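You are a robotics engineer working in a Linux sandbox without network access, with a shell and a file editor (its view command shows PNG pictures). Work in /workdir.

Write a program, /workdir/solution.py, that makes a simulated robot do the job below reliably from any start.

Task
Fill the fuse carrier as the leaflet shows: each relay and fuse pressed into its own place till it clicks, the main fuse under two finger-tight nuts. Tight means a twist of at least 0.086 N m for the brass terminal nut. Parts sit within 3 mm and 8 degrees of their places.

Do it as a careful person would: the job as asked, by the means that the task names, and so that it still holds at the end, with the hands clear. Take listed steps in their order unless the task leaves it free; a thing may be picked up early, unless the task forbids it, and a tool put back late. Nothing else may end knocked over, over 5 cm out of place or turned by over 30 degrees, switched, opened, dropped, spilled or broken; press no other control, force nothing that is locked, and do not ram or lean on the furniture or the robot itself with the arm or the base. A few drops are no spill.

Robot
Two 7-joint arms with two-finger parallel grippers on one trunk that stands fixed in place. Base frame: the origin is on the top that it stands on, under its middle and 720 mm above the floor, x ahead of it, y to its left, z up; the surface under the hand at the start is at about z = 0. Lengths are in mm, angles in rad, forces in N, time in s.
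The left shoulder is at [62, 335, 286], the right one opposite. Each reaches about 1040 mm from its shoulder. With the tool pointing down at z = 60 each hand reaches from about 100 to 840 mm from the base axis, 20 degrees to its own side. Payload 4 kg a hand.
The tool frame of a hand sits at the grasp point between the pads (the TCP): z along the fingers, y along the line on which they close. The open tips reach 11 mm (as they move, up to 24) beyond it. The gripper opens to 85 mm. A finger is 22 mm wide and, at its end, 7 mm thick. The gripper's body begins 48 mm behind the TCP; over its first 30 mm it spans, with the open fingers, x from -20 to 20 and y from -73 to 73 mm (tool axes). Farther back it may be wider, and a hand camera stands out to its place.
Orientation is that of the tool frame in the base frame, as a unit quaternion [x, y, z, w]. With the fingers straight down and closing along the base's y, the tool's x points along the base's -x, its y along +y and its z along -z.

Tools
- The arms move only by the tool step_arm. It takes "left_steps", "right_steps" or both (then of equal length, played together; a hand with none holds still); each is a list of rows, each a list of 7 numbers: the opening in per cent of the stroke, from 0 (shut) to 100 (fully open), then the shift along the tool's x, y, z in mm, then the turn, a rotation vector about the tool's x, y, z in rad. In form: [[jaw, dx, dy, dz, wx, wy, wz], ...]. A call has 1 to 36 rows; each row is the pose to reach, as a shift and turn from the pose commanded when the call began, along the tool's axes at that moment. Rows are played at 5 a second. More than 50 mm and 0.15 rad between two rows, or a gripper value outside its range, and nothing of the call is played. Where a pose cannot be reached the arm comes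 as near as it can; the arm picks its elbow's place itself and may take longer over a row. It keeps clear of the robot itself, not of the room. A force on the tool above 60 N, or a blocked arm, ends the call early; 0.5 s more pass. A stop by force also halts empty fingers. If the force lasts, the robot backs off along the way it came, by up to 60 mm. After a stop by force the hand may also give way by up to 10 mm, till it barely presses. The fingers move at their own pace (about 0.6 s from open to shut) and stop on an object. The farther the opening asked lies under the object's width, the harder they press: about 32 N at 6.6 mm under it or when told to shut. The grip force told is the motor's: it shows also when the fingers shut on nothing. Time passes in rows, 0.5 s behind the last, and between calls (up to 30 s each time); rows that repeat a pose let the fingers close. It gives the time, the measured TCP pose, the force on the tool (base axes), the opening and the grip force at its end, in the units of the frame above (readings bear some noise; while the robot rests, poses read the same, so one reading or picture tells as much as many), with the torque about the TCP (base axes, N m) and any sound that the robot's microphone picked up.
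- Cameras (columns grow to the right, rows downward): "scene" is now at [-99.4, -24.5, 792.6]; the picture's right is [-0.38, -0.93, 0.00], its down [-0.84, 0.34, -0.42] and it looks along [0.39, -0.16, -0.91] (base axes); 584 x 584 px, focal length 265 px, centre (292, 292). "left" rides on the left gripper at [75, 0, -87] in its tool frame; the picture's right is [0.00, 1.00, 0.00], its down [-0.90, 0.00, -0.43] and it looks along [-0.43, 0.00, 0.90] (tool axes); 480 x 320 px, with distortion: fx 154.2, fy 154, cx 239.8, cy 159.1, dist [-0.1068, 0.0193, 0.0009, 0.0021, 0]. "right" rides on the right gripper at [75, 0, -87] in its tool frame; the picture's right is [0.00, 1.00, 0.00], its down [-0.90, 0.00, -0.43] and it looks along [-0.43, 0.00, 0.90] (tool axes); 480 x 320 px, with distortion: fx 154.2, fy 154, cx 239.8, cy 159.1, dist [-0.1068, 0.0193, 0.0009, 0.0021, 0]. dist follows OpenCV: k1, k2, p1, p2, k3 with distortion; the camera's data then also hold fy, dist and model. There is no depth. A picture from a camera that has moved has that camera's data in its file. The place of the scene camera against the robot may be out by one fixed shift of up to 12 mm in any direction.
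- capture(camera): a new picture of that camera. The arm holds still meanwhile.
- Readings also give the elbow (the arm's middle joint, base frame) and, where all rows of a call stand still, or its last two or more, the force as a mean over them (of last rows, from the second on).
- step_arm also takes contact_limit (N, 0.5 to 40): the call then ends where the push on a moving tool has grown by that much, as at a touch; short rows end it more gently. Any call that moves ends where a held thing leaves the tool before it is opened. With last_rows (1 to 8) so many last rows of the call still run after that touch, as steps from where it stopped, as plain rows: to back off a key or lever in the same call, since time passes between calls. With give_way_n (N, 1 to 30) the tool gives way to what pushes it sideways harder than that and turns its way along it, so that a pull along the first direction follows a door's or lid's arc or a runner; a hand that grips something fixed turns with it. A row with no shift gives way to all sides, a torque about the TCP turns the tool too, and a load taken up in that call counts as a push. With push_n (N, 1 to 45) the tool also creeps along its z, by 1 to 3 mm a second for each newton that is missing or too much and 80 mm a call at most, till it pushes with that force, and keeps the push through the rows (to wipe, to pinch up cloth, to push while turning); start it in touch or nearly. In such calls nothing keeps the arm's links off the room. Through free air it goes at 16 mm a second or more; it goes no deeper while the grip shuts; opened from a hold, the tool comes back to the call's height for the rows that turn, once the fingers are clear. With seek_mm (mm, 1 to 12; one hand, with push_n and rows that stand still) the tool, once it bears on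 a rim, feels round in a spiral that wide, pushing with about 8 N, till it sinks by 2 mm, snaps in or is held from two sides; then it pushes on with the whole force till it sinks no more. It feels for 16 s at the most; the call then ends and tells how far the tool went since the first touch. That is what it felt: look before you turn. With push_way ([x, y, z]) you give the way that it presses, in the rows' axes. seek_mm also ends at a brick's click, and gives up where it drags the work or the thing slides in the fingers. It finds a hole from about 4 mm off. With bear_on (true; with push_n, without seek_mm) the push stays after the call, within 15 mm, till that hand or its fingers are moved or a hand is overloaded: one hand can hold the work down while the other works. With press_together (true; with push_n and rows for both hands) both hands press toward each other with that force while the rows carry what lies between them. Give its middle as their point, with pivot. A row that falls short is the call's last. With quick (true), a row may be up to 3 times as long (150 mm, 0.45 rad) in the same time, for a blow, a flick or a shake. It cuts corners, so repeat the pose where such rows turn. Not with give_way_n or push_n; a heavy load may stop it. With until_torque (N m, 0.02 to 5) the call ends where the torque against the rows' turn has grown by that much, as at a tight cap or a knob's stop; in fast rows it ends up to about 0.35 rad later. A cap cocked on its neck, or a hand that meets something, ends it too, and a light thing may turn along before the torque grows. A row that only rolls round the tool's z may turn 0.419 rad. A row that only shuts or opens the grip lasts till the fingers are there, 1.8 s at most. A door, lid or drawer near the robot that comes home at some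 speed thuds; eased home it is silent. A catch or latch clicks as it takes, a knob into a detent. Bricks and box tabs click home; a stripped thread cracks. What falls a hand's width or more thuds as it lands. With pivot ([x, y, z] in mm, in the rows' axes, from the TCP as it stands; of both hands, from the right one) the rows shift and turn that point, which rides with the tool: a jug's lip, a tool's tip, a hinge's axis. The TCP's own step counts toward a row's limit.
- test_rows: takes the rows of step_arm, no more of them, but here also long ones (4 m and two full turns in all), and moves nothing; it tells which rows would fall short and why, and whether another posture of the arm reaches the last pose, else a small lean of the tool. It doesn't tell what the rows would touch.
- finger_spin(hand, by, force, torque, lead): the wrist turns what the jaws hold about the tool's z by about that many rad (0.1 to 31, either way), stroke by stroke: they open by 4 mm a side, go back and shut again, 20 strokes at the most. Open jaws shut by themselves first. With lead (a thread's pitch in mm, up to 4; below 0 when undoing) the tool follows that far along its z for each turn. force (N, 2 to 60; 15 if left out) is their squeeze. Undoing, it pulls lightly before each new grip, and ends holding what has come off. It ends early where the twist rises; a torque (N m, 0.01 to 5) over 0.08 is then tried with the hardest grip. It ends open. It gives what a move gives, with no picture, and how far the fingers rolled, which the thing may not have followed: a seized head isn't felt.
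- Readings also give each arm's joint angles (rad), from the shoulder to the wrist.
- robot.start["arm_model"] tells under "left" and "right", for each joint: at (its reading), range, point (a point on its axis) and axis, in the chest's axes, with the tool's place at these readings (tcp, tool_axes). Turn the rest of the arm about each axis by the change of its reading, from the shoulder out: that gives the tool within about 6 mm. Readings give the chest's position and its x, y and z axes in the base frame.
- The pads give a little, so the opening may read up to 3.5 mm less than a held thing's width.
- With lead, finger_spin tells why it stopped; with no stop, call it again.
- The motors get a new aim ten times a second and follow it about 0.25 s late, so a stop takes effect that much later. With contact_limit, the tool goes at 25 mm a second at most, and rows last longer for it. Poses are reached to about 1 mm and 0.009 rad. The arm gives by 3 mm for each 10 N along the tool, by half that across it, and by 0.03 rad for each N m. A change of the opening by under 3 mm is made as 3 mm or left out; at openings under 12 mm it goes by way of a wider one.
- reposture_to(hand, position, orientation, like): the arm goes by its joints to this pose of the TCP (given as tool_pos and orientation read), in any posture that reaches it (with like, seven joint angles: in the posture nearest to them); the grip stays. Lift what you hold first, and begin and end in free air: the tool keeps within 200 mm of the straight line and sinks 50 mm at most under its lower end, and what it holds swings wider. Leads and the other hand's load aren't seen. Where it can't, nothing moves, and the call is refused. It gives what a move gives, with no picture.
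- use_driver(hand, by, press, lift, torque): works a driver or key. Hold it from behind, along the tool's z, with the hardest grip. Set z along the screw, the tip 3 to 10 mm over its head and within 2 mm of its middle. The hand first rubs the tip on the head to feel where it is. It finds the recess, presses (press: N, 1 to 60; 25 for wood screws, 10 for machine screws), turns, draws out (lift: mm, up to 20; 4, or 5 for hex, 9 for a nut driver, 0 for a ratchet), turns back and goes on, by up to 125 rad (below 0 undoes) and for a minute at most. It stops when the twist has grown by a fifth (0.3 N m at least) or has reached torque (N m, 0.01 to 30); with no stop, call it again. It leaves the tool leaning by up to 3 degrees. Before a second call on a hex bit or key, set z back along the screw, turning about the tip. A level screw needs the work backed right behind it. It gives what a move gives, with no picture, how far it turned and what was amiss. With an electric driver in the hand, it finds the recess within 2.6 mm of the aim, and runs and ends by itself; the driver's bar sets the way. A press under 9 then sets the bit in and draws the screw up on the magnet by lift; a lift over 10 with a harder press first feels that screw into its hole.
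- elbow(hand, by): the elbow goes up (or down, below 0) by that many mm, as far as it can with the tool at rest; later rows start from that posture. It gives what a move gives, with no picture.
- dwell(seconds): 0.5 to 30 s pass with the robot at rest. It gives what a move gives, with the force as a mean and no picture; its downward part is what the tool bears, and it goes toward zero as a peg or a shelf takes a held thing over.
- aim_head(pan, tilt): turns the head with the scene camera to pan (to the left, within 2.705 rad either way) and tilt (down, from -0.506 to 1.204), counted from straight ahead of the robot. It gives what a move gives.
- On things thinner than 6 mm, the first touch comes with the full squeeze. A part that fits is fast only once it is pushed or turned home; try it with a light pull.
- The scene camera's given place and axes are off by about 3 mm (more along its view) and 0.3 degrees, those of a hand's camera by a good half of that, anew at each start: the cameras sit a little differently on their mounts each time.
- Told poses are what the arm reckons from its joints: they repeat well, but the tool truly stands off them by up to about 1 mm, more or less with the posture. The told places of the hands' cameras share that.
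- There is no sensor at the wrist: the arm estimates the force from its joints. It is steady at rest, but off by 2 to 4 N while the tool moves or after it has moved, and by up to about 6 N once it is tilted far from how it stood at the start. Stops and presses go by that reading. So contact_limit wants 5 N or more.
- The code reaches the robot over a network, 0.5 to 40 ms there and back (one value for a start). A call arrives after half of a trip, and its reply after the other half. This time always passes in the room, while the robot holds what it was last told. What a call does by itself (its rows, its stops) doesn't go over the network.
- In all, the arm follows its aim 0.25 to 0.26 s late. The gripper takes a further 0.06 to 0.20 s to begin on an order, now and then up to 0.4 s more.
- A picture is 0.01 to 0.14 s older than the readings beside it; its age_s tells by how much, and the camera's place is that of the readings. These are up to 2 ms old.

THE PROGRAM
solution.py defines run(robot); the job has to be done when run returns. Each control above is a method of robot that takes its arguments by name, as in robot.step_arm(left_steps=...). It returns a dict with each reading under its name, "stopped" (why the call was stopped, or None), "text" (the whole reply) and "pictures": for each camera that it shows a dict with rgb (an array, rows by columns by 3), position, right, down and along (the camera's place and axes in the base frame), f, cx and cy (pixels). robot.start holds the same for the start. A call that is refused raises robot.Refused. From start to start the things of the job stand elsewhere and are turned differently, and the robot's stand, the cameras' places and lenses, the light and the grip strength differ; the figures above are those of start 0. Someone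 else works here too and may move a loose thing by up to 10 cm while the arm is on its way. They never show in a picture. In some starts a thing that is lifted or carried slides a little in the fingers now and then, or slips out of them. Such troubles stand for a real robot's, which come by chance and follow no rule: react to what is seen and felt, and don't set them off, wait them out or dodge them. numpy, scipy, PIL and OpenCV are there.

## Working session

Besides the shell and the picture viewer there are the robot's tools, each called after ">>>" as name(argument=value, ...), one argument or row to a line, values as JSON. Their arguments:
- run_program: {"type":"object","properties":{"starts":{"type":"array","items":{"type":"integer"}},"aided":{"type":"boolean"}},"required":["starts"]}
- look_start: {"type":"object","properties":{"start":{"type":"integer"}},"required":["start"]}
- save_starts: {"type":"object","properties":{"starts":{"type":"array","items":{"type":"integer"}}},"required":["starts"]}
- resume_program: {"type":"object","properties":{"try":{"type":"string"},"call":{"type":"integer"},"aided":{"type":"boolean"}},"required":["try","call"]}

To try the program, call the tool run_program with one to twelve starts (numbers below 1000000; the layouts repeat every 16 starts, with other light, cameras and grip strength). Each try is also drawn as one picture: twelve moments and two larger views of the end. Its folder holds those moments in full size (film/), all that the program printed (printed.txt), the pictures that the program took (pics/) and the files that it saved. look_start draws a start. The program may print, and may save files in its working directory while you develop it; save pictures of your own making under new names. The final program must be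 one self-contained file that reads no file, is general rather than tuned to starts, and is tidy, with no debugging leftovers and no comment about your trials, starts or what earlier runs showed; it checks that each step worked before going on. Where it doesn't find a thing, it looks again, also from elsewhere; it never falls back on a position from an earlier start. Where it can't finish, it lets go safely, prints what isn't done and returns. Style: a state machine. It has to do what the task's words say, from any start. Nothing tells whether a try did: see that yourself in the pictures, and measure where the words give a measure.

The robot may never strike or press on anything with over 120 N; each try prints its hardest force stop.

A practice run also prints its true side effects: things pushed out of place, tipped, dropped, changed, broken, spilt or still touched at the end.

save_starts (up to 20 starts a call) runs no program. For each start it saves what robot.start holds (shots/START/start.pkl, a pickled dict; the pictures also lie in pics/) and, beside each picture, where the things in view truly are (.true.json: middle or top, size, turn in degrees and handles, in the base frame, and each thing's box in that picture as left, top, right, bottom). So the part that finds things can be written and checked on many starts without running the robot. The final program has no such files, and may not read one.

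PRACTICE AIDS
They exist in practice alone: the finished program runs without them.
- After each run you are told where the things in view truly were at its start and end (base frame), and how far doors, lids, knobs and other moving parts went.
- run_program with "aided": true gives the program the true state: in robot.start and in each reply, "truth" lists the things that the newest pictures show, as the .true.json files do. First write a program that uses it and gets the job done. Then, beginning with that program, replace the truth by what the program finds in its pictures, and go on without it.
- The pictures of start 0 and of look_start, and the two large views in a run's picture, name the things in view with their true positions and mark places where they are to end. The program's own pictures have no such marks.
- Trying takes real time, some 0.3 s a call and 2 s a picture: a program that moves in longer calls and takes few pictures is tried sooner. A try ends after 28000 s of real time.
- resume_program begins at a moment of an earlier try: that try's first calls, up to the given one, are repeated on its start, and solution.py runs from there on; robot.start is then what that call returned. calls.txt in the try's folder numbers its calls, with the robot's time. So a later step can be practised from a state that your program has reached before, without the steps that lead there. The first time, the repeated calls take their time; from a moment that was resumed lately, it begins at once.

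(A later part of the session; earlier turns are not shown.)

```bash
cd /workdir; cat src/25_room.py src/30_view.py src/40_parts.py
```

```text
# ---------------------------------------------------------------- what stands and lies about

class Thing:
    """A part that has been seen."""

    def __init__(self, kind, colour, frame, merit=0.0):
        self.kind, self.colour, self.frame = kind, colour, frame
        self.merit = merit          # how well the pictures bear it out, from 0 to 1
        self.weight = 0.0           # the same in pixels
        self.others = ()            # the other sorts that it might be
        self.blur = 0.0             # millimetres to a pixel in the best picture of it
        self.examined = False       # it was seen from close by and from two sides
        self.failures = 0           # tries to take it that came to nothing

    @property
    def middle(self):
        return self.frame[:3, 3]

    @property
    def sort(self):
        return self.kind, self.colour

    @property
    def name(self):
        return f"{self.colour} {self.kind.name}"

    def solids(self):
        return placed(self.kind.solids, self.frame)


class Room:
    """The bench and all that is known to be on it."""

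    def __init__(self, shoulders):
        self.columns = [disc(x, y, radius, low, z + high) for x, y, z in shoulders
                        for radius, low, high in ((50, 0, 0), (62, z - 55, 60))]
        self.bench = None           # lowest and highest x and y
        self.carrier = self.leaflet = self.rack = None
        self.loose = []
        self.fitted = {}

    def furniture(self):
        known = ((CARRIER + STUDS, self.carrier), (LEAFLET_STAND, self.leaflet), ([RACK], self.rack))
        return [solid for shape, frame in known if frame is not None for solid in placed(shape, frame)]

    def fixtures(self):
        return POST + self.columns + self.furniture()

    def bounds(self):
        """The top, and walls round the bench's far edge and its sides."""
        if self.leaflet is None:
            return [block(0, 0, 3000, 3000, -500, 0), block(1000, 0, 500, 3000, 0, 280)]
        (_, right), (far, left) = self.bench
        return [block(0, 0, 3000, 3000, -500, 0), block(far + 500, 0, 500, 3000, 0, 2000),
                block(0, right - 500, 3000, 500, 0, 2000), block(0, left + 500, 3000, 500, 0, 2000)]

    def fitted_solids(self):
        return [solid for thing in self.fitted.values() for solid in thing.solids()]

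    def solids(self, but=None):
        loose = [solid for thing in self.loose if thing is not but for solid in thing.solids()]
        return self.bounds() + self.fixtures() + self.fitted_solids() + loose

    def place(self, step):
        """The frame of a step's part when it is home."""
        kind, _, x, y = LEAFLET[step]
        return self.carrier @ pose((x, y, kind.seat))

    def hidden(self, target, tool):
        """How far the fixtures stand between a hand's camera and a part at a point, from 0 to 1."""
        eye = apply(tool, CAMERA_MOUNT[:3, 3])
        line = np.linspace(target + 30 * unit(eye - target), eye, 30)
        return float(ramp(Bulk(self.fixtures()).distance(line).min(), 14, 4))

    def on_bench(self, points, margin):
        flat = np.asarray(points)[..., :2]
        return ((flat > self.bench[0] + margin) & (flat < self.bench[1] - margin)).all(axis=-1)

    def tops(self):
        """The raised level faces that a part may lie on: their frames and half sizes."""
        faces = ((self.carrier, HOUSING.half[:2]), (self.rack, RACK.half[:2]))
        return [(frame, half) for frame, half in faces if frame is not None]


# ---------------------------------------------------------------- pictures

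class View:
    """One picture with the place of its camera."""

    def __init__(self, picture, mount_error=np.eye(4)):
        axes = np.array([picture["right"], picture["down"], picture["along"]], float).T
        self.told = pose(picture["position"], Rotation.from_matrix(axes).as_matrix())
        self.camera = self.told @ mount_error
        self.rgb = picture["rgb"].astype(np.float32)
        self.focal = np.array([picture["f"], picture.get("fy", picture["f"])], float)
        self.centre = np.array([picture["cx"], picture["cy"]], float)
        self.distortion = np.array(picture.get("dist", np.zeros(5)), float)
        self.free = np.ones(self.rgb.shape[:2], np.uint8)     # not hidden by the robot
        self.bare = self.free.copy()                          # nothing but the bench's top is expected
        self.wood = np.zeros_like(self.free)                  # the rack is expected
        self.tints = None

    @property
    def eye(self):
        return self.camera[:3, 3]

    def project(self, points, camera=None):
        camera = self.camera if camera is None else camera
        local = (np.asarray(points, float) - camera[:3, 3]) @ camera[:3, :3]
        depth = np.maximum(local[..., 2], 1e-3)
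        x, y = np.clip(local[..., 0] / depth, -4, 4), np.clip(local[..., 1] / depth, -4, 4)
        k1, k2, p1, p2, k3 = self.distortion
        r2 = x * x + y * y
        gain = 1 + r2 * (k1 + r2 * (k2 + r2 * k3))
        return self.centre + self.focal * np.stack([x * gain + 2 * p1 * x * y + p2 * (r2 + 2 * x * x),
                                                    y * gain + p1 * (r2 + 2 * y * y) + 2 * p2 * x * y], axis=-1)

    def hit(self, pixels, height):
        """Where the rays of pixels meet a level plane."""
        lens = np.array([[self.focal[0], 0, self.centre[0]], [0, self.focal[1], self.centre[1]], [0, 0, 1]])
        pixels = np.asarray(pixels, float)
        flat = cv2.undistortPointsIter(pixels.reshape(-1, 1, 2), lens, self.distortion, None, None, (3, 30, 1e-6))
        rays = np.c_[flat[:, 0], np.ones(len(flat))] @ self.camera[:3, :3].T
        points = self.eye + rays * ((height - self.eye[2]) / np.minimum(rays[:, 2:], -1e-3))
        return points.reshape(pixels.shape[:-1] + (3,))

    def scale(self, point):
        """Millimetres to a pixel at a point."""
        return np.linalg.norm(point - self.eye, axis=-1) / self.focal[0]

    def slant(self, point):
        """The angle from straight down at which a point is seen."""
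        return np.arccos((self.eye[2] - point[..., 2]) / np.linalg.norm(self.eye - point, axis=-1))

    def sample(self, image, points, smooth=cv2.INTER_LINEAR):
        """An image's values at a two-dimensional array of points in space."""
        pixels = self.project(points).astype(np.float32)
        return cv2.remap(image, pixels[..., 0], pixels[..., 1], smooth)

    def shows(self, points, mask=None):
        """Which points lie in the picture and aren't hidden."""
        points = np.asarray(points, float)
        pixels = self.project(points).round().astype(int)
        inside = ((pixels >= 0) & (pixels < self.free.shape[::-1])).all(axis=-1)
        inside &= (points - self.eye) @ self.camera[:3, 2] > 8
        pixels[~inside] = 0
        return inside & ((self.free if mask is None else mask)[pixels[..., 1], pixels[..., 0]] > 0)

    def cover(self, solids, margin):
        """The mask of the pixels that some solids take up."""
        mask = np.zeros_like(self.free)
        for solid in solids:
            corners = solid.corners(margin)
            low, high = np.split(corners, 2)
            cuts = np.linspace(0, 1, math.ceil(solid.half[2] / 25) + 2)[:, None, None]
            rings = low + cuts * (high - low)
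            rings = rings[:, :, None] + np.arange(6)[:, None] / 6 * (np.roll(rings, 1, axis=1) - rings)[:, :, None]
            rings = rings.reshape(len(cuts), -1, 3)
            ahead = (rings - self.eye) @ self.camera[:3, 2] > 8
            pixels = np.clip(self.project(rings), -3000, 3000).round().astype(np.int32)
            for i in range(len(cuts) - 1):
                outline = pixels[i:i + 2][ahead[i:i + 2]]
                if len(outline) > 2:
                    cv2.fillConvexPoly(mask, cv2.convexHull(outline), 1)
        return mask

    def expect(self, room, behind):
        """Notes where the bare top should show; behind are further solids that hide it, but no part."""
        height, width = self.free.shape
        pixels = np.stack(np.meshgrid(np.arange(2, width, 4), np.arange(2, height, 4)), axis=-1)
        on_top = room.on_bench(self.hit(pixels, 0), 8).astype(np.uint8)
        self.bare = cv2.resize(on_top, (width, height), interpolation=cv2.INTER_NEAREST)
        self.bare &= self.free & (1 - self.cover(room.furniture() + room.fitted_solids() + behind, 2.5))
        if room.rack is not None:
            self.wood = self.cover(placed([RACK], room.rack), 4)


def level_grid(frame, xs, ys):
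    """Points of a frame's xy plane; rows go with x, columns with y."""
    x, y = np.meshgrid(xs, ys, indexing="ij")
    return apply(frame, np.stack([x, y, np.zeros_like(x)], axis=-1))


def soft_box(offsets, half, blur):
    return 0.5 * (np.tanh((offsets + half) / blur) - np.tanh((offsets - half) / blur))


def ramp(values, low, high):
    return np.clip((values - low) / (high - low), 0, 1)


def greenness(rgb):
    return (rgb[..., 1] - np.maximum(rgb[..., 0], rgb[..., 2])) / (rgb[..., 1] + 8)


def climb(score, start, steps, rounds):
    """Pattern search for the greatest score; the steps are halved once in each round."""
    best, steps = np.array(start, float), np.array(steps, float)
    top = score(best)
    for _ in range(rounds):
        for _ in range(12):
            before = top
            for step in np.diag(steps):
                for trial in (best + step, best - step):
                    value = score(trial)
                    if value > top:
                        best, top = trial, value
                        break
            if top == before:
                break
        steps /= 2
    return best, top


# ---------------------------------------------------------------- finding the parts

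# Colours as shares of red, green and blue, after the picture is balanced on the bench's top.
TOP_TONE = np.array([0.787, 1.0, 0.796], np.float32)
SHARES = {"red": (0.68, 0.17, 0.15), "orange": (0.595, 0.305, 0.1), "brass": (0.485, 0.375, 0.14),
          "yellow": (0.495, 0.41, 0.095), "green": (0.195, 0.555, 0.25), "blue": (0.14, 0.28, 0.58),
          "pink": (0.425, 0.262, 0.313)}
PLAIN = ("black", "grey")
WOOD_HUE = 0.54


def hue_and_strength(shares):
    """Polar coordinates of colours about a point between grey and the top's green."""
    shares = np.asarray(shares, np.float32)
    red, green, blue = np.moveaxis(shares - np.float32((0.322, 0.354, 0.324)), -1, 0)
    a, b = (2 * red - green - blue) / math.sqrt(6), (green - blue) / math.sqrt(2)
    return np.arctan2(b, a), np.hypot(a, b)


class Tints:
    """What each pixel of a view says for and against the parts' materials."""

    def __init__(self, view, top_colour):
        tone = view.rgb * (TOP_TONE / top_colour)
        soft = cv2.GaussianBlur(tone, (0, 0), 0.6) + 0.03
        shares = soft / soft.sum(axis=2, keepdims=True)
        self.hue, self.strength = hue_and_strength(shares)
        green, light = shares[..., 1] - 1 / 3, tone.mean(axis=2)
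        weight = ((np.abs(green - 0.05) < 0.028) & (self.strength < 0.09) & (light > 0.4) & (view.bare > 0))

        def nearby(values, usual):
            sums = [cv2.GaussianBlur(cv2.resize(image, None, fx=0.25, fy=0.25, interpolation=cv2.INTER_AREA), (0, 0), 4)
                    for image in (values * weight, weight.astype(np.float32))]
            return cv2.resize((sums[0] + 0.01 * usual) / (sums[1] + 0.01), light.shape[::-1])

        self.light = light / nearby(light, TOP_TONE.mean())
        self.whiteness = tone.min(axis=2)
        self.vivid = ramp(self.strength, 0.06, 0.12)
        self.top = (ramp(green / nearby(green, 0.052), 0.25, 0.75) * ramp(self.light, 0.25, 0.45)
                    * ramp(self.light, 1.7, 1.3) * ramp(self.strength, 0.17, 0.1))
        self.free, self.bare = view.free.astype(np.float32), view.bare.astype(np.float32)
        self.wood = view.wood
        root = cv2.GaussianBlur(np.sqrt(tone + 0.02), (0, 0), 0.5)
        self.slopes = [cv2.Sobel(root, -1, *way, ksize=1) / 2 for way in ((1, 0), (0, 1))]
        self.cache = {}

    def own(self, colour):
        """How surely each pixel has a colour."""
        if colour in PLAIN:
            return (1 - self.top) * (1 - self.vivid) * self.bare
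        off = np.abs(wrap(self.hue - hue_and_strength(SHARES[colour])[0]))
        own = ramp(off, 0.36, 0.2) * (ramp(self.strength, 0.1, 0.17) if colour == "green" else self.vivid)
        if colour in ("orange", "brass", "yellow"):
            own *= 1 - self.wood * np.maximum(ramp(np.abs(wrap(self.hue - WOOD_HUE)), 0.2, 0.12),
                                              ramp(self.strength, 0.2, 0.14))
        if colour == "blue":
            own *= np.maximum(self.bare, ramp(self.strength, 0.17, 0.22))
        return own * self.free

    def evidence(self, colour):
        """Two channels from -1 to 1: for a body of a colour, and for metal or white."""
        if colour not in self.cache:
            own, pale = self.own(colour), (1 - self.top) * (1 - self.vivid)
            other = 0.3 * self.free * (self.vivid if colour in PLAIN else 1)
            against = self.top * self.free
            if colour == "brass":
                own = np.maximum(own, 0.8 * pale * ramp(self.light, 1.2, 1.6) * self.bare)
            body = own - (1 - own) * np.maximum(against, other)
            metal = 0.7 * (pale * self.bare - np.maximum(against, self.vivid * self.free) * (1 - pale))
            self.cache[colour] = np.dstack([body, metal]).astype(np.float32)
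        return self.cache[colour]


PAINTS = {"body": (255, 0), "metal": (0, 255), "cap": (0, 255), "hole": (0, 0)}


@functools.lru_cache(maxsize=None)
def paint_list(kind):
    solids = kind.solids + kind.marks
    corners = [solid.corners() for solid in solids]
    return solids, np.vstack(corners), np.cumsum([0] + [len(c) for c in corners])


def paint(view, kind, frame):
    """How a part would show: its cover of the pixels by body and by metal, and where that patch begins."""
    solids, corners, ends = paint_list(kind)
    pixels = view.project(apply(frame, corners))
    low = np.floor(pixels.min(axis=0)).astype(int) - 1
    width, height = np.minimum(np.ceil(pixels.max(axis=0)).astype(int) + 2 - low, 200)
    fine = np.round(((pixels - low + 0.5) * 4 - 0.5) * 4).astype(np.int32)
    canvas = np.zeros((4 * height, 4 * width, 2), np.uint8)
    eye = (view.eye - frame[:3, 3]) @ frame[:3, :3]

    def layer(i):
        """The body lies at 0; what sticks out of a face is before or behind it as that face is seen or not."""
        centre = solids[i].frame[:3, 3]
        if i == 0:
            return 0
        axis = np.abs((centre - solids[0].frame[:3, 3]) / (solids[0].half + solids[0].radius)).argmax()
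        outward = np.sign(centre[axis] - solids[0].frame[axis, 3])
        before = outward * (eye[axis] - solids[0].frame[axis, 3]) > solids[0].half[axis] + solids[0].radius * (axis < 2)
        return i if before else i - len(solids)

    for i in sorted(range(len(solids)), key=layer):
        cv2.fillConvexPoly(canvas, cv2.convexHull(fine[ends[i]:ends[i + 1]]), PAINTS[solids[i].material], shift=2)
    return cv2.resize(canvas, (width, height), interpolation=cv2.INTER_AREA).astype(np.float32) / 255, low


def patch(image, low, shape):
    """A piece of an image, with zeros beyond its border."""
    out = np.zeros(tuple(shape[:2]) + image.shape[2:], np.float32)
    x0, y0 = np.maximum(low, 0)
    x1, y1 = np.minimum(low + shape[1::-1], image.shape[1::-1])
    if x1 > x0 and y1 > y0:
        out[y0 - low[1]:y1 - low[1], x0 - low[0]:x1 - low[0]] = image[y0:y1, x0:x1]
    return out


def support(views, kind, colour, frame):
    """The evidence for a part in a frame, and the most that the views could give, both in pixels."""
    total = most = 0.0
    for view in views:
        cover, low = paint(view, kind, frame)
        total += float((cover * patch(view.tints.evidence(colour), low, cover.shape)).sum())
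        most += float((cover[..., 0] * patch(view.tints.free, low, cover.shape)).sum()
                      + 0.4 * (cover[..., 1] * patch(view.tints.bare, low, cover.shape)).sum())
    return total, most


@functools.lru_cache(maxsize=None)
def edge_list(kind):
    """Points on a part's edges, with the edges' directions and the normals of the faces that meet there."""
    rows = []
    for solid in kind.solids + kind.marks:
        centre, half = solid.frame[:3, 3], solid.half
        if solid.radius:
            for out, side in itertools.product(spins(np.arange(18) * math.pi / 9, 2)[:, 0], (Z, -Z)):
                inward = -1 if solid.material == "hole" else 1
                rows.append((centre + solid.radius * out + half * side, np.cross(Z, out), inward * out, side))
            continue
        for axis, one, two in itertools.product(range(3), (1, -1), (1, -1)):
            along, a, b = np.roll(np.eye(3), -axis, axis=0) * [[1], [one], [two]]
            count = int(half[axis] / (1.3 if half.min() > 2 else 2.2))
            rows += [(centre + half * (a + b + along * (2 * k + 1 - count) / count), along, a, b) for k in range(count)]
    return np.array(rows).transpose(1, 0, 2)


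def edge_gauge(views, kind, frame):
    """A function that tells, for frames near a given one, how sharply the views show a part's edges (0 to 1)."""
    points, ways, ones, twos = edge_list(kind)
    body, probes = Bulk(kind.solids), []
    for view in views:
        sight = apply(inverse(frame), view.eye) - points
        sight /= np.linalg.norm(sight, axis=1, keepdims=True)
        seen = np.maximum((sight * ones).sum(axis=1), (sight * twos).sum(axis=1)) > 0.03
        seen &= (body.distance(points + np.array([1, 3, 6, 10, 15, 22])[:, None, None] * sight) > 0).all(axis=0)
        seen &= view.shows(apply(frame, points))
        run = view.project(apply(frame, points + ways)) - view.project(apply(frame, points))
        if seen.any():
            probes.append((view, points[seen], (run / (np.linalg.norm(run, axis=1, keepdims=True) + 0.05))[seen]))

    def sharpness(trial):
        values = []
        for view, local, run in probes:
            across, down = (view.sample(slope, apply(trial, local)[None], cv2.INTER_CUBIC)[0] for slope in view.tints.slopes)
            step = np.linalg.norm(across * run[:, 1:] - down * run[:, :1], axis=1)
            values.append(step / (step + 0.12))
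        return float(np.concatenate(values).mean()) if values else 0.0

    return sharpness


def resting_frames(kind, ground):
    """The turns in which a part may lie on a level top, each with its height and the index of that way to lie."""
    for index, up in enumerate(kind.rests):
        rotation = turn_onto(up, Z)
        height = -(kind.corners @ up).min()
        if ground == RACK_HEIGHT and kind is BLADE and up[2] > 0:
            height = kind.seat
        half_turn = abs(up[2]) > 0.5 or kind is MAIN
        yaws = [0] if kind is NUT and half_turn else np.arange(12 if half_turn else 24) * math.pi / 12
        for yaw in yaws:
            yield index, pose(Z * (ground + height), turn(Z * yaw) @ rotation)


def ground_under(view, pixel, room):
    """Where the ray of a pixel meets the top that it shows."""
    for frame, half in room.tops():
        point = view.hit(pixel, frame[2, 3] + 6)
        if (np.abs(apply(inverse(frame), point)[:2]) < half - 3).all():
            return frame[2, 3]
    return 0.0


def guesses(view, pixel, ground, sort):
    """The best frame of a sort of part near a pixel for each way that it may lie, with its evidence."""
    kind, colour = sort
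    evidence, best = view.tints.evidence(colour), {}
    for index, frame in resting_frames(kind, ground):
        core = apply(frame, (kind.low + kind.high) / 2)
        centre = view.hit(pixel, core[2])
        frame = moved(frame, centre - core)
        cover, low = paint(view, kind, frame)
        play = math.ceil(7 / view.scale(centre))
        field = patch(evidence, low - play, np.add(cover.shape[:2], 2 * play))
        match = cv2.matchTemplate(field, cover, cv2.TM_CCORR)
        if match.max() > best.get(index, (0,))[0]:
            shift = np.array(np.unravel_index(match.argmax(), match.shape)[::-1]) - play
            best[index] = (match.max(), moved(frame, view.hit(pixel + shift, core[2]) - centre))
    return [(value * (0.9 if index else 1), index, frame) for index, (value, frame) in best.items()]


def settled(views, sort, frame):
    """Refines the frame of a part that lies flat, by its colours."""
    def frame_at(v):
        return twisted(moved(frame, (v[0], v[1], 0)), Z * v[2])

    return frame_at(climb(lambda v: support(views, *sort, frame_at(v))[0], np.zeros(3), (1.5, 1.5, 0.1), 2)[0])


def sharpen(views, thing, props):
    """Refines a lying part's frame by its edges and rates it. Near one of the props it may lean or lie higher."""
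    kind, frame = thing.kind, thing.frame
    ground, size = apply(frame, kind.corners)[:, 2].min(), max(support(views, *thing.sort, frame)[1], 1)
    ray = thing.middle - np.mean([view.eye for view in views], axis=0)
    sharpness = edge_gauge(views, kind, frame)

    def frame_at(v):
        x, y, yaw, lift, *lean = np.pad(v, (0, 6 - len(v)))
        trial = twisted(twisted(moved(frame, (x, y, 0)), Z * yaw), (*lean, 0))
        return moved(trial, ray / ray[2] * (ground + abs(lift) - apply(trial, kind.corners)[:, 2].min()))

    def score(v):
        stray = 0.005 * abs(v[3]) + 0.04 * math.hypot(*v[4:]) if len(v) > 3 else 0
        return sharpness(frame_at(v)) + 0.25 * support(views, *thing.sort, frame_at(v))[0] / size - stray

    best = climb(score, np.zeros(3), (0.8, 0.8, 0.06), 3)[0]
    if props.distance(apply(frame, kind.corners)).min() < 4:
        leans = itertools.product((0, 0.25, -0.25, 0.5, -0.5), repeat=2)
        starts = [(*best, 0, *lean) for lean in leans] + [(*best, lift, 0, 0) for lift in (6, 12, 18)]
        best = max((climb(score, start, (0.8, 0.8, 0.06, 1.5, 0.1, 0.1), 3) for start in
                    sorted(starts, key=score)[-2:]), key=lambda result: result[1])[0]
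    thing.frame = frame_at(best)
    return score(best)


def colours_of(view, blob):
    """The colours that a blob of pixels may have, each with a weight."""
    tints = view.tints
    strength = tints.strength[blob]
    if np.median(tints.vivid[blob]) < 0.5:
        light = np.median(tints.light[blob])
        return {"black": ramp(light, 1.1, 0.7) ** 0.5, "grey": ramp(light, 0.55, 0.95) ** 0.5}
    sound = strength >= np.percentile(strength, 60)
    hue = np.angle((strength * np.exp(1j * tints.hue[blob]))[sound].sum())
    return {colour: 1 - (wrap(hue - hue_and_strength(shares)[0]) / 0.55) ** 2 for colour, shares in SHARES.items()}


def identify(views, blob, room):
    """The parts and ways to lie that a blob of the first view may show, the best first."""
    view = views[0]
    depth = cv2.distanceTransform(blob.astype(np.uint8), cv2.DIST_L2, 3)
    pixel = np.array(ndimage.center_of_mass(np.maximum(depth - 0.6 * depth.max(), 0))[::-1])
    weights, ground = colours_of(view, blob), ground_under(view, pixel, room)
    ranked = sorted(((value * weights[sort[1]], index, sort, frame) for sort in SORTS if weights.get(sort[1], 0) > 0.5
                     for value, index, frame in guesses(view, pixel, ground, sort)), key=lambda guess: -guess[0])
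    things = []
    for rough, index, sort, frame in ranked[:3 + len(views)]:
        if rough > 0.65 * ranked[0][0]:
            frame = settled(views, sort, frame)
            total, most = support(views, *sort, frame)
            things.append(Thing(*sort, frame, total / max(most, 1)))
            things[-1].weight = total * weights[sort[1]] * (0.9 if index else 1)
    things.sort(key=lambda thing: -thing.weight)
    for thing in things:
        thing.others = {other.sort for other in things if other.weight > 0.6 * things[0].weight}
        thing.blur = view.scale(thing.middle)
    return things if things and things[0].merit > 0.4 else []


def blobs_in(view, room):
    """Masks of the patches that may be loose parts, the most vivid colours first, each with its place."""
    tints = view.tints
    clear = 1 - view.cover(room.fitted_solids() + placed(STUDS, room.carrier) + placed([SHEET], room.leaflet), 2.5)
    for colours, least in ((("green",), 70), (("blue",), 70), (("red", "pink"), 70), (("yellow", "brass"), 60),
                           (("orange",), 70), (("black",), 380)):
        mask = (np.max([tints.own(colour) for colour in colours], axis=0) > 0.5) & (clear > 0)
        mask = cv2.morphologyEx(mask.astype(np.uint8), cv2.MORPH_CLOSE, np.ones((3, 3), np.uint8))
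        count, labels, stats, centres = cv2.connectedComponentsWithStats(mask)
        for i in np.nonzero(stats[1:, 4] > 8)[0] + 1:
            place = view.hit(centres[i], 6)
            if room.on_bench(place, 0) and least < stats[i, 4] * view.scale(place) ** 2 < 9000:
                yield labels == i, place


def sees_well(view, places, mask=None):
    """Which places on the bench a view shows from above, near enough and with their surroundings."""
    around = np.asarray(places)[..., None, :] + [(14, 0, 0), (-14, 0, 0), (0, 14, 0), (0, -14, 0)]
    return (view.slant(places) < 0.9) & (view.scale(places) < 2.9) & view.shows(around, mask).all(axis=-1)


def take_stock(view, room):
    """Brings the list of loose parts up to date with a view."""
    taken = np.zeros_like(view.free)
    for thing in list(room.loose):
        total, most = support([view], *thing.sort, thing.frame)
        if sees_well(view, thing.middle, view.bare) and (total < 0.2 * most or view.scale(thing.middle) < 0.7 * thing.blur):
            room.loose.remove(thing)
        else:
            taken |= view.cover(thing.solids(), 4)
    for blob, place in blobs_in(view, room):
        for _ in range(2):
            rest = blob & (taken == 0)
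            if rest.sum() < 0.35 * blob.sum() or not sees_well(view, place):
                break
            found = identify([view], rest, room)
            if not found:
                break
            room.loose.append(found[0])
            taken |= view.cover(found[0].solids(), 4)


def examine(views, thing, room):
    """What two near views show at the place of a loose part, or None."""
    for view, second in (views, views[::-1]):
        others = view.cover([solid for other in room.loose if other is not thing for solid in other.solids()], 0)
        near = view.cover([disc(*thing.middle[:2], 22, thing.middle[2] - 8, thing.middle[2] + 14)], 0) > others
        blobs = [blob & (others == 0) for blob, _ in blobs_in(view, room) if (blob & near).sum() > 0.25 * blob.sum()]
        for blob in sorted(blobs, key=lambda blob: -(view.tints.own(thing.colour) * blob * near).sum())[:2]:
            found = identify([view, second], blob, room)
            if found:
                props, most = Bulk(room.solids(but=thing)[1:]), found[0].weight
                return max((one for one in found if one.weight > 0.7 * most),
                           key=lambda one: sharpen(views, one, props) + 0.6 * one.weight / most)
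    return None


def whiteness_of(views, frame, patch_points):
    """How white a flat patch on a part's top shows, in the view that faces it best."""
    view = max(views, key=lambda view: unit(view.eye - frame[:3, 3]) @ frame[:3, 2])
    return float(view.sample(view.tints.whiteness, apply(frame, patch_points)).mean())


def right_way_round(views, thing):
    """A held part's frame, turned among those that look alike so that stripe or cap are where they show."""
    if thing.kind is RELAY:
        stripe = level_grid(pose(Z * RELAY.high[2]), np.linspace(-11.4, -9.4, 3), np.linspace(-7, 7, 8))
        frames = [thing.frame @ pose(rotation=turn(Z * k * math.pi / 2)) for k in range(4)]
        whites = np.array([whiteness_of(views, frame, stripe) for frame in frames])
        return frames[np.abs(whites - np.median(whites)).argmax()]
    if thing.kind is CARTRIDGE:
        frames = [thing.frame, thing.frame @ pose(rotation=turn(X * math.pi))]
        return max(frames, key=lambda frame: support(views, *thing.sort, frame)[0])
    return thing.frame


def held_frame(views, thing, tool):
    """Where a held part sits: it may have slid along the pads and turned between them."""
    pivot = apply(tool, Z * (tip_reach(20) - 5))
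    size = max(support(views, *thing.sort, thing.frame)[1], 1)
    sharpness = edge_gauge(views, thing.kind, thing.frame)

    def frame_at(v):
        swing = turn(tool[:3, 1] * v[2])
        return pose(pivot + swing @ (thing.middle - pivot) + tool[:3, :3] @ (v[0], 0, v[1]), swing @ thing.frame[:3, :3])

    def score(v):
        stray = HW[0] * math.log1p(math.hypot(v[0], HW[1] * v[1], HW[2] * v[2]) ** 2 / HW[3])
        return sharpness(frame_at(v)) + HW[4] * support(views, *thing.sort, frame_at(v))[0] / size - stray

    starts = sorted(itertools.product((0, -3, 3, -6, 6), (0, -3, 3, 6), (0, -0.2, 0.2, -0.4, 0.4)), key=score)[-3:]
    results = [climb(score, start, (1.2, 1.2, 0.08), 4) for start in {(0, 0, 0), *starts}]
    return frame_at(max(results, key=lambda result: result[1])[0])
HW=[0.015,1.0,25,3,0.25]
```

```bash
cd /workdir; cat src/45_arm.py
```

```text
# ---------------------------------------------------------------- moving the arms

# Balls that enclose an arm: shares of the upper arm and forearm, and places in the tool frame, with their radii.
UPPER_BALLS = np.array([(0.45, 58), (0.6, 58), (0.74, 58), (0.87, 58), (1.0, 62)])
FORE_BALLS = np.array([(0.25, 52), (0.5, 48), (0.75, 48), (1.0, 52)])
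WRIST_BALLS = np.array([(0, 0, -255, 48), (0, 0, -200, 50), (30, 0, -175, 42)], float)
HAND_BALLS = np.array([(0, 0, -120, 60), (86, 0, -97, 29), (-40, 0, -100, 28), (0, 45, -62, 41), (0, -45, -62, 41),
                       (0, 32, -25, 32), (0, -32, -25, 32), (0, 20, 8, 25), (0, -20, 8, 25), (0, 0, 28, 33)], float)
BALL_RADII = np.concatenate([UPPER_BALLS[:, 1], FORE_BALLS[:, 1], WRIST_BALLS[:, 3], HAND_BALLS[:, 3]])
LINKS = slice(0, len(BALL_RADII) - len(HAND_BALLS))
HAND = slice(LINKS.stop, None)
TRAVEL_MARGIN = 14.0
NUT_WIDTH = 14.5


def travel_cost(a, b):
    """About the time for a move by the joints."""
    span = np.abs(a - b)
    return 0.7 * span.max(axis=-1) + 0.1 * span.sum(axis=-1)


def joint_path(a, b):
    """Postures along a move by the joints, close enough for no part of the arm to jump."""
    return np.linspace(a, b, math.ceil(np.abs(b - a) @ (14, 14, 11, 11, 6, 6, 2)) + 2)


def shortened(waypoints, free):
    """A path without the waypoints that it can do without, and with the others drawn in."""
    for _ in range(3):
        i = 1
        while i < len(waypoints) - 1:
            before, after = waypoints[i - 1], waypoints[i + 1]
            inward = 0.7 * waypoints[i] + 0.15 * (before + after)
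            if free(before, after):
                del waypoints[i]
                continue
            if free(before, inward) and free(inward, after):
                waypoints[i] = inward
            i += 1
    return waypoints


class Station:
    """The postures in which an arm can go straight through some poses, each row with its cost."""

    def __init__(self, arm, poses, postures, costs):
        self.arm, self.poses, self.postures, self.costs = arm, poses, postures, costs

    def __bool__(self):
        return len(self.costs) > 0

    def costs_from(self, joints):
        return self.costs + travel_cost(joints[..., None, :], self.postures[:, 0])

    def cost(self):
        return self.costs_from(self.arm.joints).min()

    def only(self, rows):
        return Station(self.arm, self.poses, self.postures[rows], self.costs[rows])


class Arm:
    """One arm with its hand, its camera and what it holds."""

    def __init__(self, rig, hand):
        self.rig, self.hand = rig, hand
        self.chain = Chain(rig.readings["arm_model"][hand], np.array(rig.readings["chest position"]))
        self.side = np.sign(self.chain.shoulder[1])
        self.aim, self.opening = self.tool, self.gap
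        self.mount_error = np.eye(4)
        self.load = None            # the thing that it holds
        self.grip = None            # that thing's frame in the tool frame
        self.sure_grip = None       # the same as last known from more than its own camera
        self.retreat = []           # the poses by which it draws back while it is among things
        self.top_colour = None      # the bench's colour as its camera shows it
        self.random = np.random.default_rng(0)

    def reading(self, name):
        return np.array(self.rig.readings[f"{self.hand}_{name}"], float)

    @property
    def tool(self):
        return pose(self.reading("tool_pos"), Rotation.from_quat(self.reading("orientation")).as_matrix())

    @property
    def joints(self):
        return self.reading("joint angles")

    @property
    def gap(self):
        return float(np.clip(self.reading("finger_gap"), 0, FULL_GAP))

    @property
    def other(self):
        return next(arm for arm in self.rig.arms if arm is not self)

    # ------------------------------------------------ its shape

    def balls(self, joints):
        elbow, wrist, tcp, rotation = (part[:, None] for part in self.chain.forward(joints))
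        riding = np.vstack([WRIST_BALLS, HAND_BALLS])[:, :3] @ rotation[:, 0].transpose(0, 2, 1) + tcp
        upper = self.chain.shoulder + UPPER_BALLS[:, :1] * (elbow - self.chain.shoulder)
        return np.concatenate([upper, elbow + FORE_BALLS[:, :1] * (wrist - elbow), riding], axis=1)

    def solids(self, joints=None):
        """The links and the hand as they stand, or would in a posture."""
        elbow, wrist, tcp, rotation = (part[0] for part in self.chain.forward(self.joints if joints is None else joints))
        tool = self.tool if joints is None else pose(tcp, rotation)
        upper, fore = unit(elbow - self.chain.shoulder), unit(wrist - elbow)
        links = [rod(self.chain.shoulder + 40 * upper, elbow + 50 * upper, 60),
                 rod(elbow - 45 * fore, wrist + 45 * fore, 52),
                 disc(0, 0, 50, -self.chain.hand - 45, -145).placed(tool),
                 block(35, 0, 35, 46, -190, -150).placed(tool)]
        return links + placed(hand_solids(round(self.gap)), tool)

    @staticmethod
    def own_room(balls):
        """How far the hand stays from its own upper arm."""
        spans = np.linalg.norm(balls[:, HAND, None] - balls[:, None, :len(UPPER_BALLS)], axis=-1)
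        return (spans - BALL_RADII[HAND, None] - UPPER_BALLS[:, 1]).min(axis=(1, 2))

    def clearance(self, joints, bulk, which=slice(None)):
        """How far the arm stays from the solids and from itself, in each of a stack of postures."""
        balls = self.balls(joints)
        return np.minimum((bulk.distance(balls[:, which]) - BALL_RADII[which]).min(axis=1), self.own_room(balls))

    # ------------------------------------------------ planning

    def discomfort(self, joints):
        """The cost of postures near a joint's end or a singularity, flipped at the wrist, low, high or far across."""
        slack = self.chain.slack(joints)
        cost = 3 * np.maximum(0.4 - slack, 0).sum(axis=1) + 4 * np.maximum(0.35 - np.abs(joints[:, 5]), 0)
        cost += 2 * np.maximum(0.2 - np.abs(joints[:, 1]), 0) + 6 * np.maximum(0.6 - joints[:, 3], 0)
        elbow, wrist, tcp, _ = self.chain.forward(joints)
        cost += 1.5 * (joints[:, 5] < 0) + np.maximum(tcp[:, 2] - 420, 0) / 50
        cost += np.maximum(480 - elbow[:, 2], 0) / 150 + np.maximum(-self.side * wrist[:, 1] - 150, 0) / 250
        return np.where((slack.min(axis=1) > 0.03) & (joints[:, 3] > 0.25), cost, np.inf)

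    def station(self, poses, bulk=None):
        """The ways to stand at the first of some poses so that straight moves reach the others."""
        postures, costs = None, None
        for tool in reversed(poses):
            joints = self.chain.postures(tool)
            if not len(joints):
                return Station(self, poses, np.zeros((0, len(poses), 7)), np.zeros(0))
            cost = self.discomfort(joints)
            if bulk is not None:
                room = self.clearance(joints, bulk, LINKS)
                cost = np.where(room > 4, cost + np.maximum(30 - room, 0) / 20, np.inf)
            if postures is None:
                postures, costs = joints[:, None], cost
            else:
                jump = (np.abs(joints[:, None] - postures[:, 0]) * (1, 1, 1, 1, 1, 1, 0.3)).max(axis=-1)
                nearest = jump.argmin(axis=1)
                jump = jump.min(axis=1)
                costs = np.where(jump < 0.7, np.maximum(costs[nearest], cost) + jump, np.inf)
                postures = np.concatenate([joints[:, None], postures[nearest]], axis=1)
        return Station(self, poses, postures, costs).only(np.isfinite(costs))

    def room_table(self, joints, bulk):
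        """All the distances that a stack of postures has to keep; a load stays low and over the bench."""
        balls, tcp = self.balls(joints), self.chain.forward(joints)[2]
        room = bulk.distances(balls).reshape(*balls.shape[:2], -1) - BALL_RADII[:, None]
        room = np.c_[room.reshape(len(joints), -1), self.own_room(balls), (450 if self.load else 620) - tcp[:, 2]]
        if self.load:
            low, high = self.rig.room.bench
            room = np.c_[room, tcp[:, :2] - low - 60, high - 150 - tcp[:, :2]]
        return room

    def route(self, goal, bulk):
        """Waypoints of a free path by the joints, or None. Two trees of postures grow till they meet.

        What is closer than the margin at either end may only fall back from there.
        """
        ends = np.array([self.joints, goal])
        at_ends = self.room_table(ends, bulk)

        def free(a, b):
            path = joint_path(a, b)
            away = np.abs(path - ends[:, None]).max(axis=2, keepdims=True)
            needed = np.minimum((at_ends[:, None] - 2 + 15 * away).min(axis=0), TRAVEL_MARGIN)
            return bool((self.room_table(path, bulk) >= needed).all())

        if free(*ends):
            return list(ends)
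        trees = [[[ends[0]]], [[ends[1]]]]
        for count in range(500):
            spread = min(0.2 + count / 300, 1.0) * np.array([1, 1, 1, 1, 1, 1, 0.4])
            aim = self.random.normal(ends[0] + self.random.uniform(-0.2, 1.2) * (ends[1] - ends[0]), spread)
            aim = np.clip(aim, self.chain.range[:, 0] + 0.12, self.chain.range[:, 1] - 0.12)
            branches = []
            for tree, reach in zip(trees[::1 - 2 * (count % 2)], (0.5, 9)):
                branch = tree[travel_cost(np.array([branch[-1] for branch in tree]), aim).argmin()]
                aim = branch[-1] + (aim - branch[-1]) * min(1, reach / np.abs(aim - branch[-1]).max())
                if not free(branch[-1], aim):
                    break
                tree.append(branch + [aim])
                branches.append(tree[-1])
            else:
                first, second = branches[::1 - 2 * (count % 2)]
                return shortened(first + second[-2::-1], free)
        return None

    def obstacles(self):
        return Bulk(self.rig.room.bounds() + self.rig.room.fixtures() + self.other.solids() + [
            Solid(thing.frame, np.ptp(thing.kind.corners, axis=0) / 2)
            for thing in self.rig.room.loose + list(self.rig.room.fitted.values())])

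    # ------------------------------------------------ moving

    def repose(self, joints):
        """Moves by the joints. What the robot refuses is done in halves, and at last on a straight line."""
        _, _, tcp, rotation = (part[0] for part in self.chain.forward(joints))
        try:
            self.rig.call("reposture_to", hand=self.hand, position=tcp.tolist(), like=joints.tolist(),
                          orientation=Rotation.from_matrix(rotation).as_quat().tolist())
            self.aim = pose(tcp, rotation)
        except Refusal:
            if np.abs(joints - self.joints).max() > 0.6:
                self.repose((self.joints + joints) / 2)
                return self.repose(joints)
            self.move(pose(tcp, rotation))
        if self.rig.stopped or np.abs(self.joints - joints).max() > 0.55:
            self.aim = self.tool
            self.check_hold()
            raise Trouble(f"the {self.hand} arm didn't get there: {self.rig.stopped or 'another posture'}")
        self.check_hold()

    def follow(self, waypoints):
        """Moves through postures, in stretches over which the tool keeps near a straight line."""
        for path in map(joint_path, waypoints, waypoints[1:]):
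            tcp, i = self.chain.forward(path)[2], 0
            while i < len(path) - 1:
                for j in range(len(path) - 1, i, -1):
                    stray = np.linalg.norm(tcp[i:j + 1] - np.linspace(tcp[i], tcp[j], j - i + 1), axis=1).max()
                    if stray < 150 and tcp[i:j + 1, 2].min() > min(tcp[i, 2], tcp[j, 2]) - 30:
                        break
                self.repose(path[j])
                i = j

    def make_way(self, solids, wanted):
        """Draws back toward its own side, so that some solids have the wanted room or as much as may be."""
        bulk, avoid, now = self.obstacles(), Bulk(solids), self.joints
        room = self.clearance(now, avoid)[0]
        if room > wanted / 2:
            return
        goals = []
        for azimuth, radius, height in self.random.uniform((-0.1, 280, -60), (1.6, 560, 160), (14, 3)):
            offset = (radius * math.cos(azimuth), self.side * radius * math.sin(azimuth), height)
            goals.append(self.chain.postures(pose(self.chain.shoulder + offset, DOWN)))
        goals = np.vstack(goals)
        goals[:, 6] = np.clip(now[6], -2.5, 2.5)
        goals = goals[np.argsort(travel_cost(goals, now))[:400]]
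        goals = np.vstack([now + share * (goals - now) for share in (0.35, 0.65, 1)])
        rooms = self.clearance(goals, avoid)
        costs = self.discomfort(goals) + travel_cost(goals, now) + np.maximum(wanted - rooms, 0) / 12
        costs[(rooms < max(room, 0) + 10) | (self.clearance(goals, bulk) < 30)] = np.inf
        for row in np.argsort(costs)[:30:10]:
            waypoints = np.isfinite(costs[row]) and self.route(goals[row], bulk)
            if waypoints:
                return self.follow(waypoints)

    def fits_beside(self, postures, bulk):
        """Whether the arm keeps off some solids in a stack of postures, be it narrowly with its hand."""
        _, _, tcp, rotation = self.chain.forward(postures[0])
        return (self.clearance(postures, bulk, LINKS).min() > 10
                and hand_clearance(pose(tcp[0], rotation[0]), self.gap, bulk, 9) > 8)

    def travel(self, station, alone=False):
        """Goes through free air to a station's first pose. The other arm makes way unless it has to stay."""
        crowding = self.clearance(station.postures[:, 0], Bulk(self.other.solids()), LINKS)
        afar = np.abs(station.postures[:, 0] - self.joints).max(axis=1) > 0.3
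        order = np.argsort(station.costs_from(self.joints) + afar + np.where(crowding < 15, 9 if alone else 1, 0))
        for attempt, share in enumerate((0, 0, 0.1, 0.25, 0.5)):
            postures = station.postures[order[int(share * len(order))]]
            if attempt == 1 and not self.load:
                self.make_way(self.other.solids(), 200)
            if not alone:
                swept = [*np.linspace(self.joints, postures[0], 7)[0 if self.load else 4:], postures[-1]]
                self.other.make_way([solid for joints in swept for solid in self.solids(joints)], 150 if self.load else 80)
            waypoints = self.fits_beside(postures, Bulk(self.other.solids())) and self.route(postures[0], self.obstacles())
            if waypoints:
                return self.follow(waypoints)
        raise Trouble(f"the {self.hand} arm finds no free way")

    def play(self, steps, **options):
        """Goes through pairs of an opening and a pose. Tells whether the call was stopped."""
        back, (self.opening, target) = inverse(self.aim), steps[-1]
        rows = [[100 * opening / FULL_GAP, *(back @ tool)[:3, 3].tolist(), *turn_of((back @ tool)[:3, :3]).tolist()]
                for opening, tool in steps]
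        self.rig.call("step_arm", **{f"{self.hand}_steps": rows}, **options)
        strayed = self.rig.stopped or "push_n" in options or apart(self.tool, target)[0] > 12
        self.aim = self.tool if strayed else target
        self.check_hold()
        return bool(self.rig.stopped)

    def move(self, target=None, opening=None, pace=40.0, hold=1, **options):
        """Moves the tool on a straight line and holds it there for some rows. Tells whether that was stopped."""
        opening = self.opening if opening is None else float(min(opening, FULL_GAP))
        target = self.aim if target is None else target
        distance, angle = apart(self.aim, target)
        count = min(math.ceil(max(distance / pace, angle / 0.13)), 32) or 1
        shares = np.minimum(np.arange(1, count + hold + 1) / count, 1)
        return self.play([(opening, between(self.aim, target, share)) for share in shares], **options)

    def reach(self, target, slack=3.0, **options):
        """A straight move that has to arrive."""
        self.move(target, **options)
        distance, angle = apart(self.tool, target)
        if distance > slack or angle > slack / 60:
            raise Trouble(f"the {self.hand} hand ended {distance:.0f} mm from its aim: {self.rig.stopped}")

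    def trim(self, target):
        """Takes out what the tool falls short of a pose."""
        self.reach(target, hold=2)
        for _ in range(2):
            error = target[:3, 3] - self.tool[:3, 3]
            if np.linalg.norm(error) > 0.45:
                self.move(moved(self.aim, error), hold=2)

    def push(self, force, **options):
        """Presses straight down."""
        self.move(hold=9, push_n=force, push_way=(-self.aim[2, :3]).tolist(), **options)

    def wrench(self, swing):
        """Opens, swings back through five poses, shuts, and goes through them. Gives the gaps midway and at the end."""
        gaps, wide = [], NUT_WIDTH + 8
        back = [(wide, tool) for tool in [self.aim] + swing[-2::-1] + swing[:1]]
        for steps in (back + [(0, tool) for tool in swing[:3]], [(0, tool) for tool in swing[3:]]):
            if self.play(steps, quick=True):
                raise Trouble(f"the stroke was stopped: {self.rig.stopped}")
            gaps.append(self.gap)
        return gaps

    def close_on(self, tool, opening, grasp):
        """From a stand-off, goes to a grasp and shuts the fingers; they have to meet the part's width."""
        self.move(opening=opening)
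        self.retreat = [self.aim]
        if self.move(tool, pace=6, contact_limit=8):
            short = apart(self.tool, tool)[0]
            if short > 3:
                raise Trouble(f"the fingers touch something {short:.0f} mm short of the part")
            self.move(moved(self.aim, 0.8 * unit(self.retreat[0][:3, 3] - tool[:3, 3])))
        self.move(opening=0, hold=2)
        gap = self.gap
        if gap < 5 or abs(gap - grasp.width) > (12 if grasp.rough else 4.6 if grasp.width == NUT.high[0] * 2 else 2.5):
            self.move(opening=opening)
            raise Trouble(f"the fingers shut at {gap:.0f} mm, not at {grasp.width:.0f}")

    def let_go(self, opening):
        self.load = None
        self.move(opening=opening, hold=2)
        self.withdraw()

    def withdraw(self):
        """Goes back out of the narrow place that the hand is in."""
        while self.retreat:
            self.move(self.retreat.pop(0), pace=25)

    def check_hold(self):
        if self.load and self.gap < 5:
            raise Trouble(f"the {self.load.name} has left the fingers")
        if self.load:
            self.load.frame = self.tool @ self.grip

    def take(self, thing, frame, sure=True):
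        """Notes that the shut fingers hold a part, which they have centred and squared between them."""
        grip = inverse(self.tool) @ frame
        across = grip[:3, np.abs(grip[1, :3]).argmax()]
        grip = twisted(grip, turn_of(turn_onto(across, np.sign(across[1]) * Y)))
        grip[1, 3] -= apply(grip, (thing.kind.low + thing.kind.high) / 2)[1]
        self.load, self.grip, self.sure_grip = thing, grip, grip if sure else self.sure_grip
        self.check_hold()

    def picture(self):
        return self.rig.robot.capture(camera=self.hand)["pictures"][self.hand]

    def look(self):
        return self.rig.view(self.picture(), self)

    def look_twice(self, target):
        """Two views of a point, with the hand turned about its fingers between them."""
        self.move(hold=2)
        views, bulk = [self.look()], self.obstacles()

        def room(roll):
            joints = self.joints + np.append(np.zeros(6), roll * self.chain.sign[6])
            turned = [rolled_by(self.aim, roll * share) for share in (0.33, 0.67, 1)]
            least = min(20 * self.chain.slack(joints)[6], *(hand_clearance(tool, self.gap, bulk, 8) for tool in turned))
            return least * (1 - 0.6 * self.rig.room.hidden(target, turned[-1]))

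        roll = max((0.7, -0.7, 0.4, -0.4), key=room)
        self.move(rolled_by(self.aim, roll) if room(roll) > 2 else backed(self.aim, 40), hold=3)
        return views + [self.look()]


class Rig:
    """The robot: its latest readings, its arms and the room that it knows."""

    def __init__(self, robot):
        self.robot, self.readings = robot, dict(robot.start)
        self.arms = [Arm(self, hand) for hand in HANDS]
        self.room = Room([arm.chain.shoulder for arm in self.arms])
        self.clicks = 0

    @property
    def stopped(self):
        return self.readings.get("stopped")

    def call(self, name, **arguments):
        try:
            self.readings.update(getattr(self.robot, name)(**arguments))
        except self.robot.Refused as refusal:
            raise Refusal(f"{name} was refused: {refusal}") from None
        self.clicks += bool(re.search(r"heard:.*(snap|click)", self.readings["text"]))

    def view_as_at(self, owner, picture, readings):
        """The view of a picture that was taken at earlier readings."""
        now, self.readings = self.readings, readings
        view, self.readings = self.view(picture, owner), now
        return view

    def view(self, picture, owner=None):
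        """A picture, with what the robot hides in it marked and, once the room is known, its colours sorted."""
        view = View(picture, owner.mount_error if owner else np.eye(4))
        behind = []
        view.free &= 1 - view.cover(POST[:3] + self.room.columns, 3)
        for arm in self.arms:
            solids = arm.solids()
            links, hand = (solids[:2], solids[4:-4]) if arm is owner else (solids[:4], solids[4:])
            if arm.load:
                side = apply(inverse(arm.tool), view.eye)[1]
                far = [finger for finger, sign in zip(hand[:6], (-1, 1) * 3) if sign * side < arm.gap / 2]
                hand, behind = [solid for solid in hand if solid not in far], behind + far
            view.free &= 1 - (view.cover(links, 3) | view.cover(hand, 0.5 if arm is owner or arm.load else 3))
        if owner:
            view.expect(self.room, behind)
            top = (greenness(view.rgb) > 0.06) & (view.bare > 0)
            if top.sum() > 8000 or owner.top_colour is None:
                owner.top_colour = np.median(view.rgb[top], axis=0) if top.any() else 90 * TOP_TONE
            view.tints = Tints(view, owner.top_colour)
        return view
```

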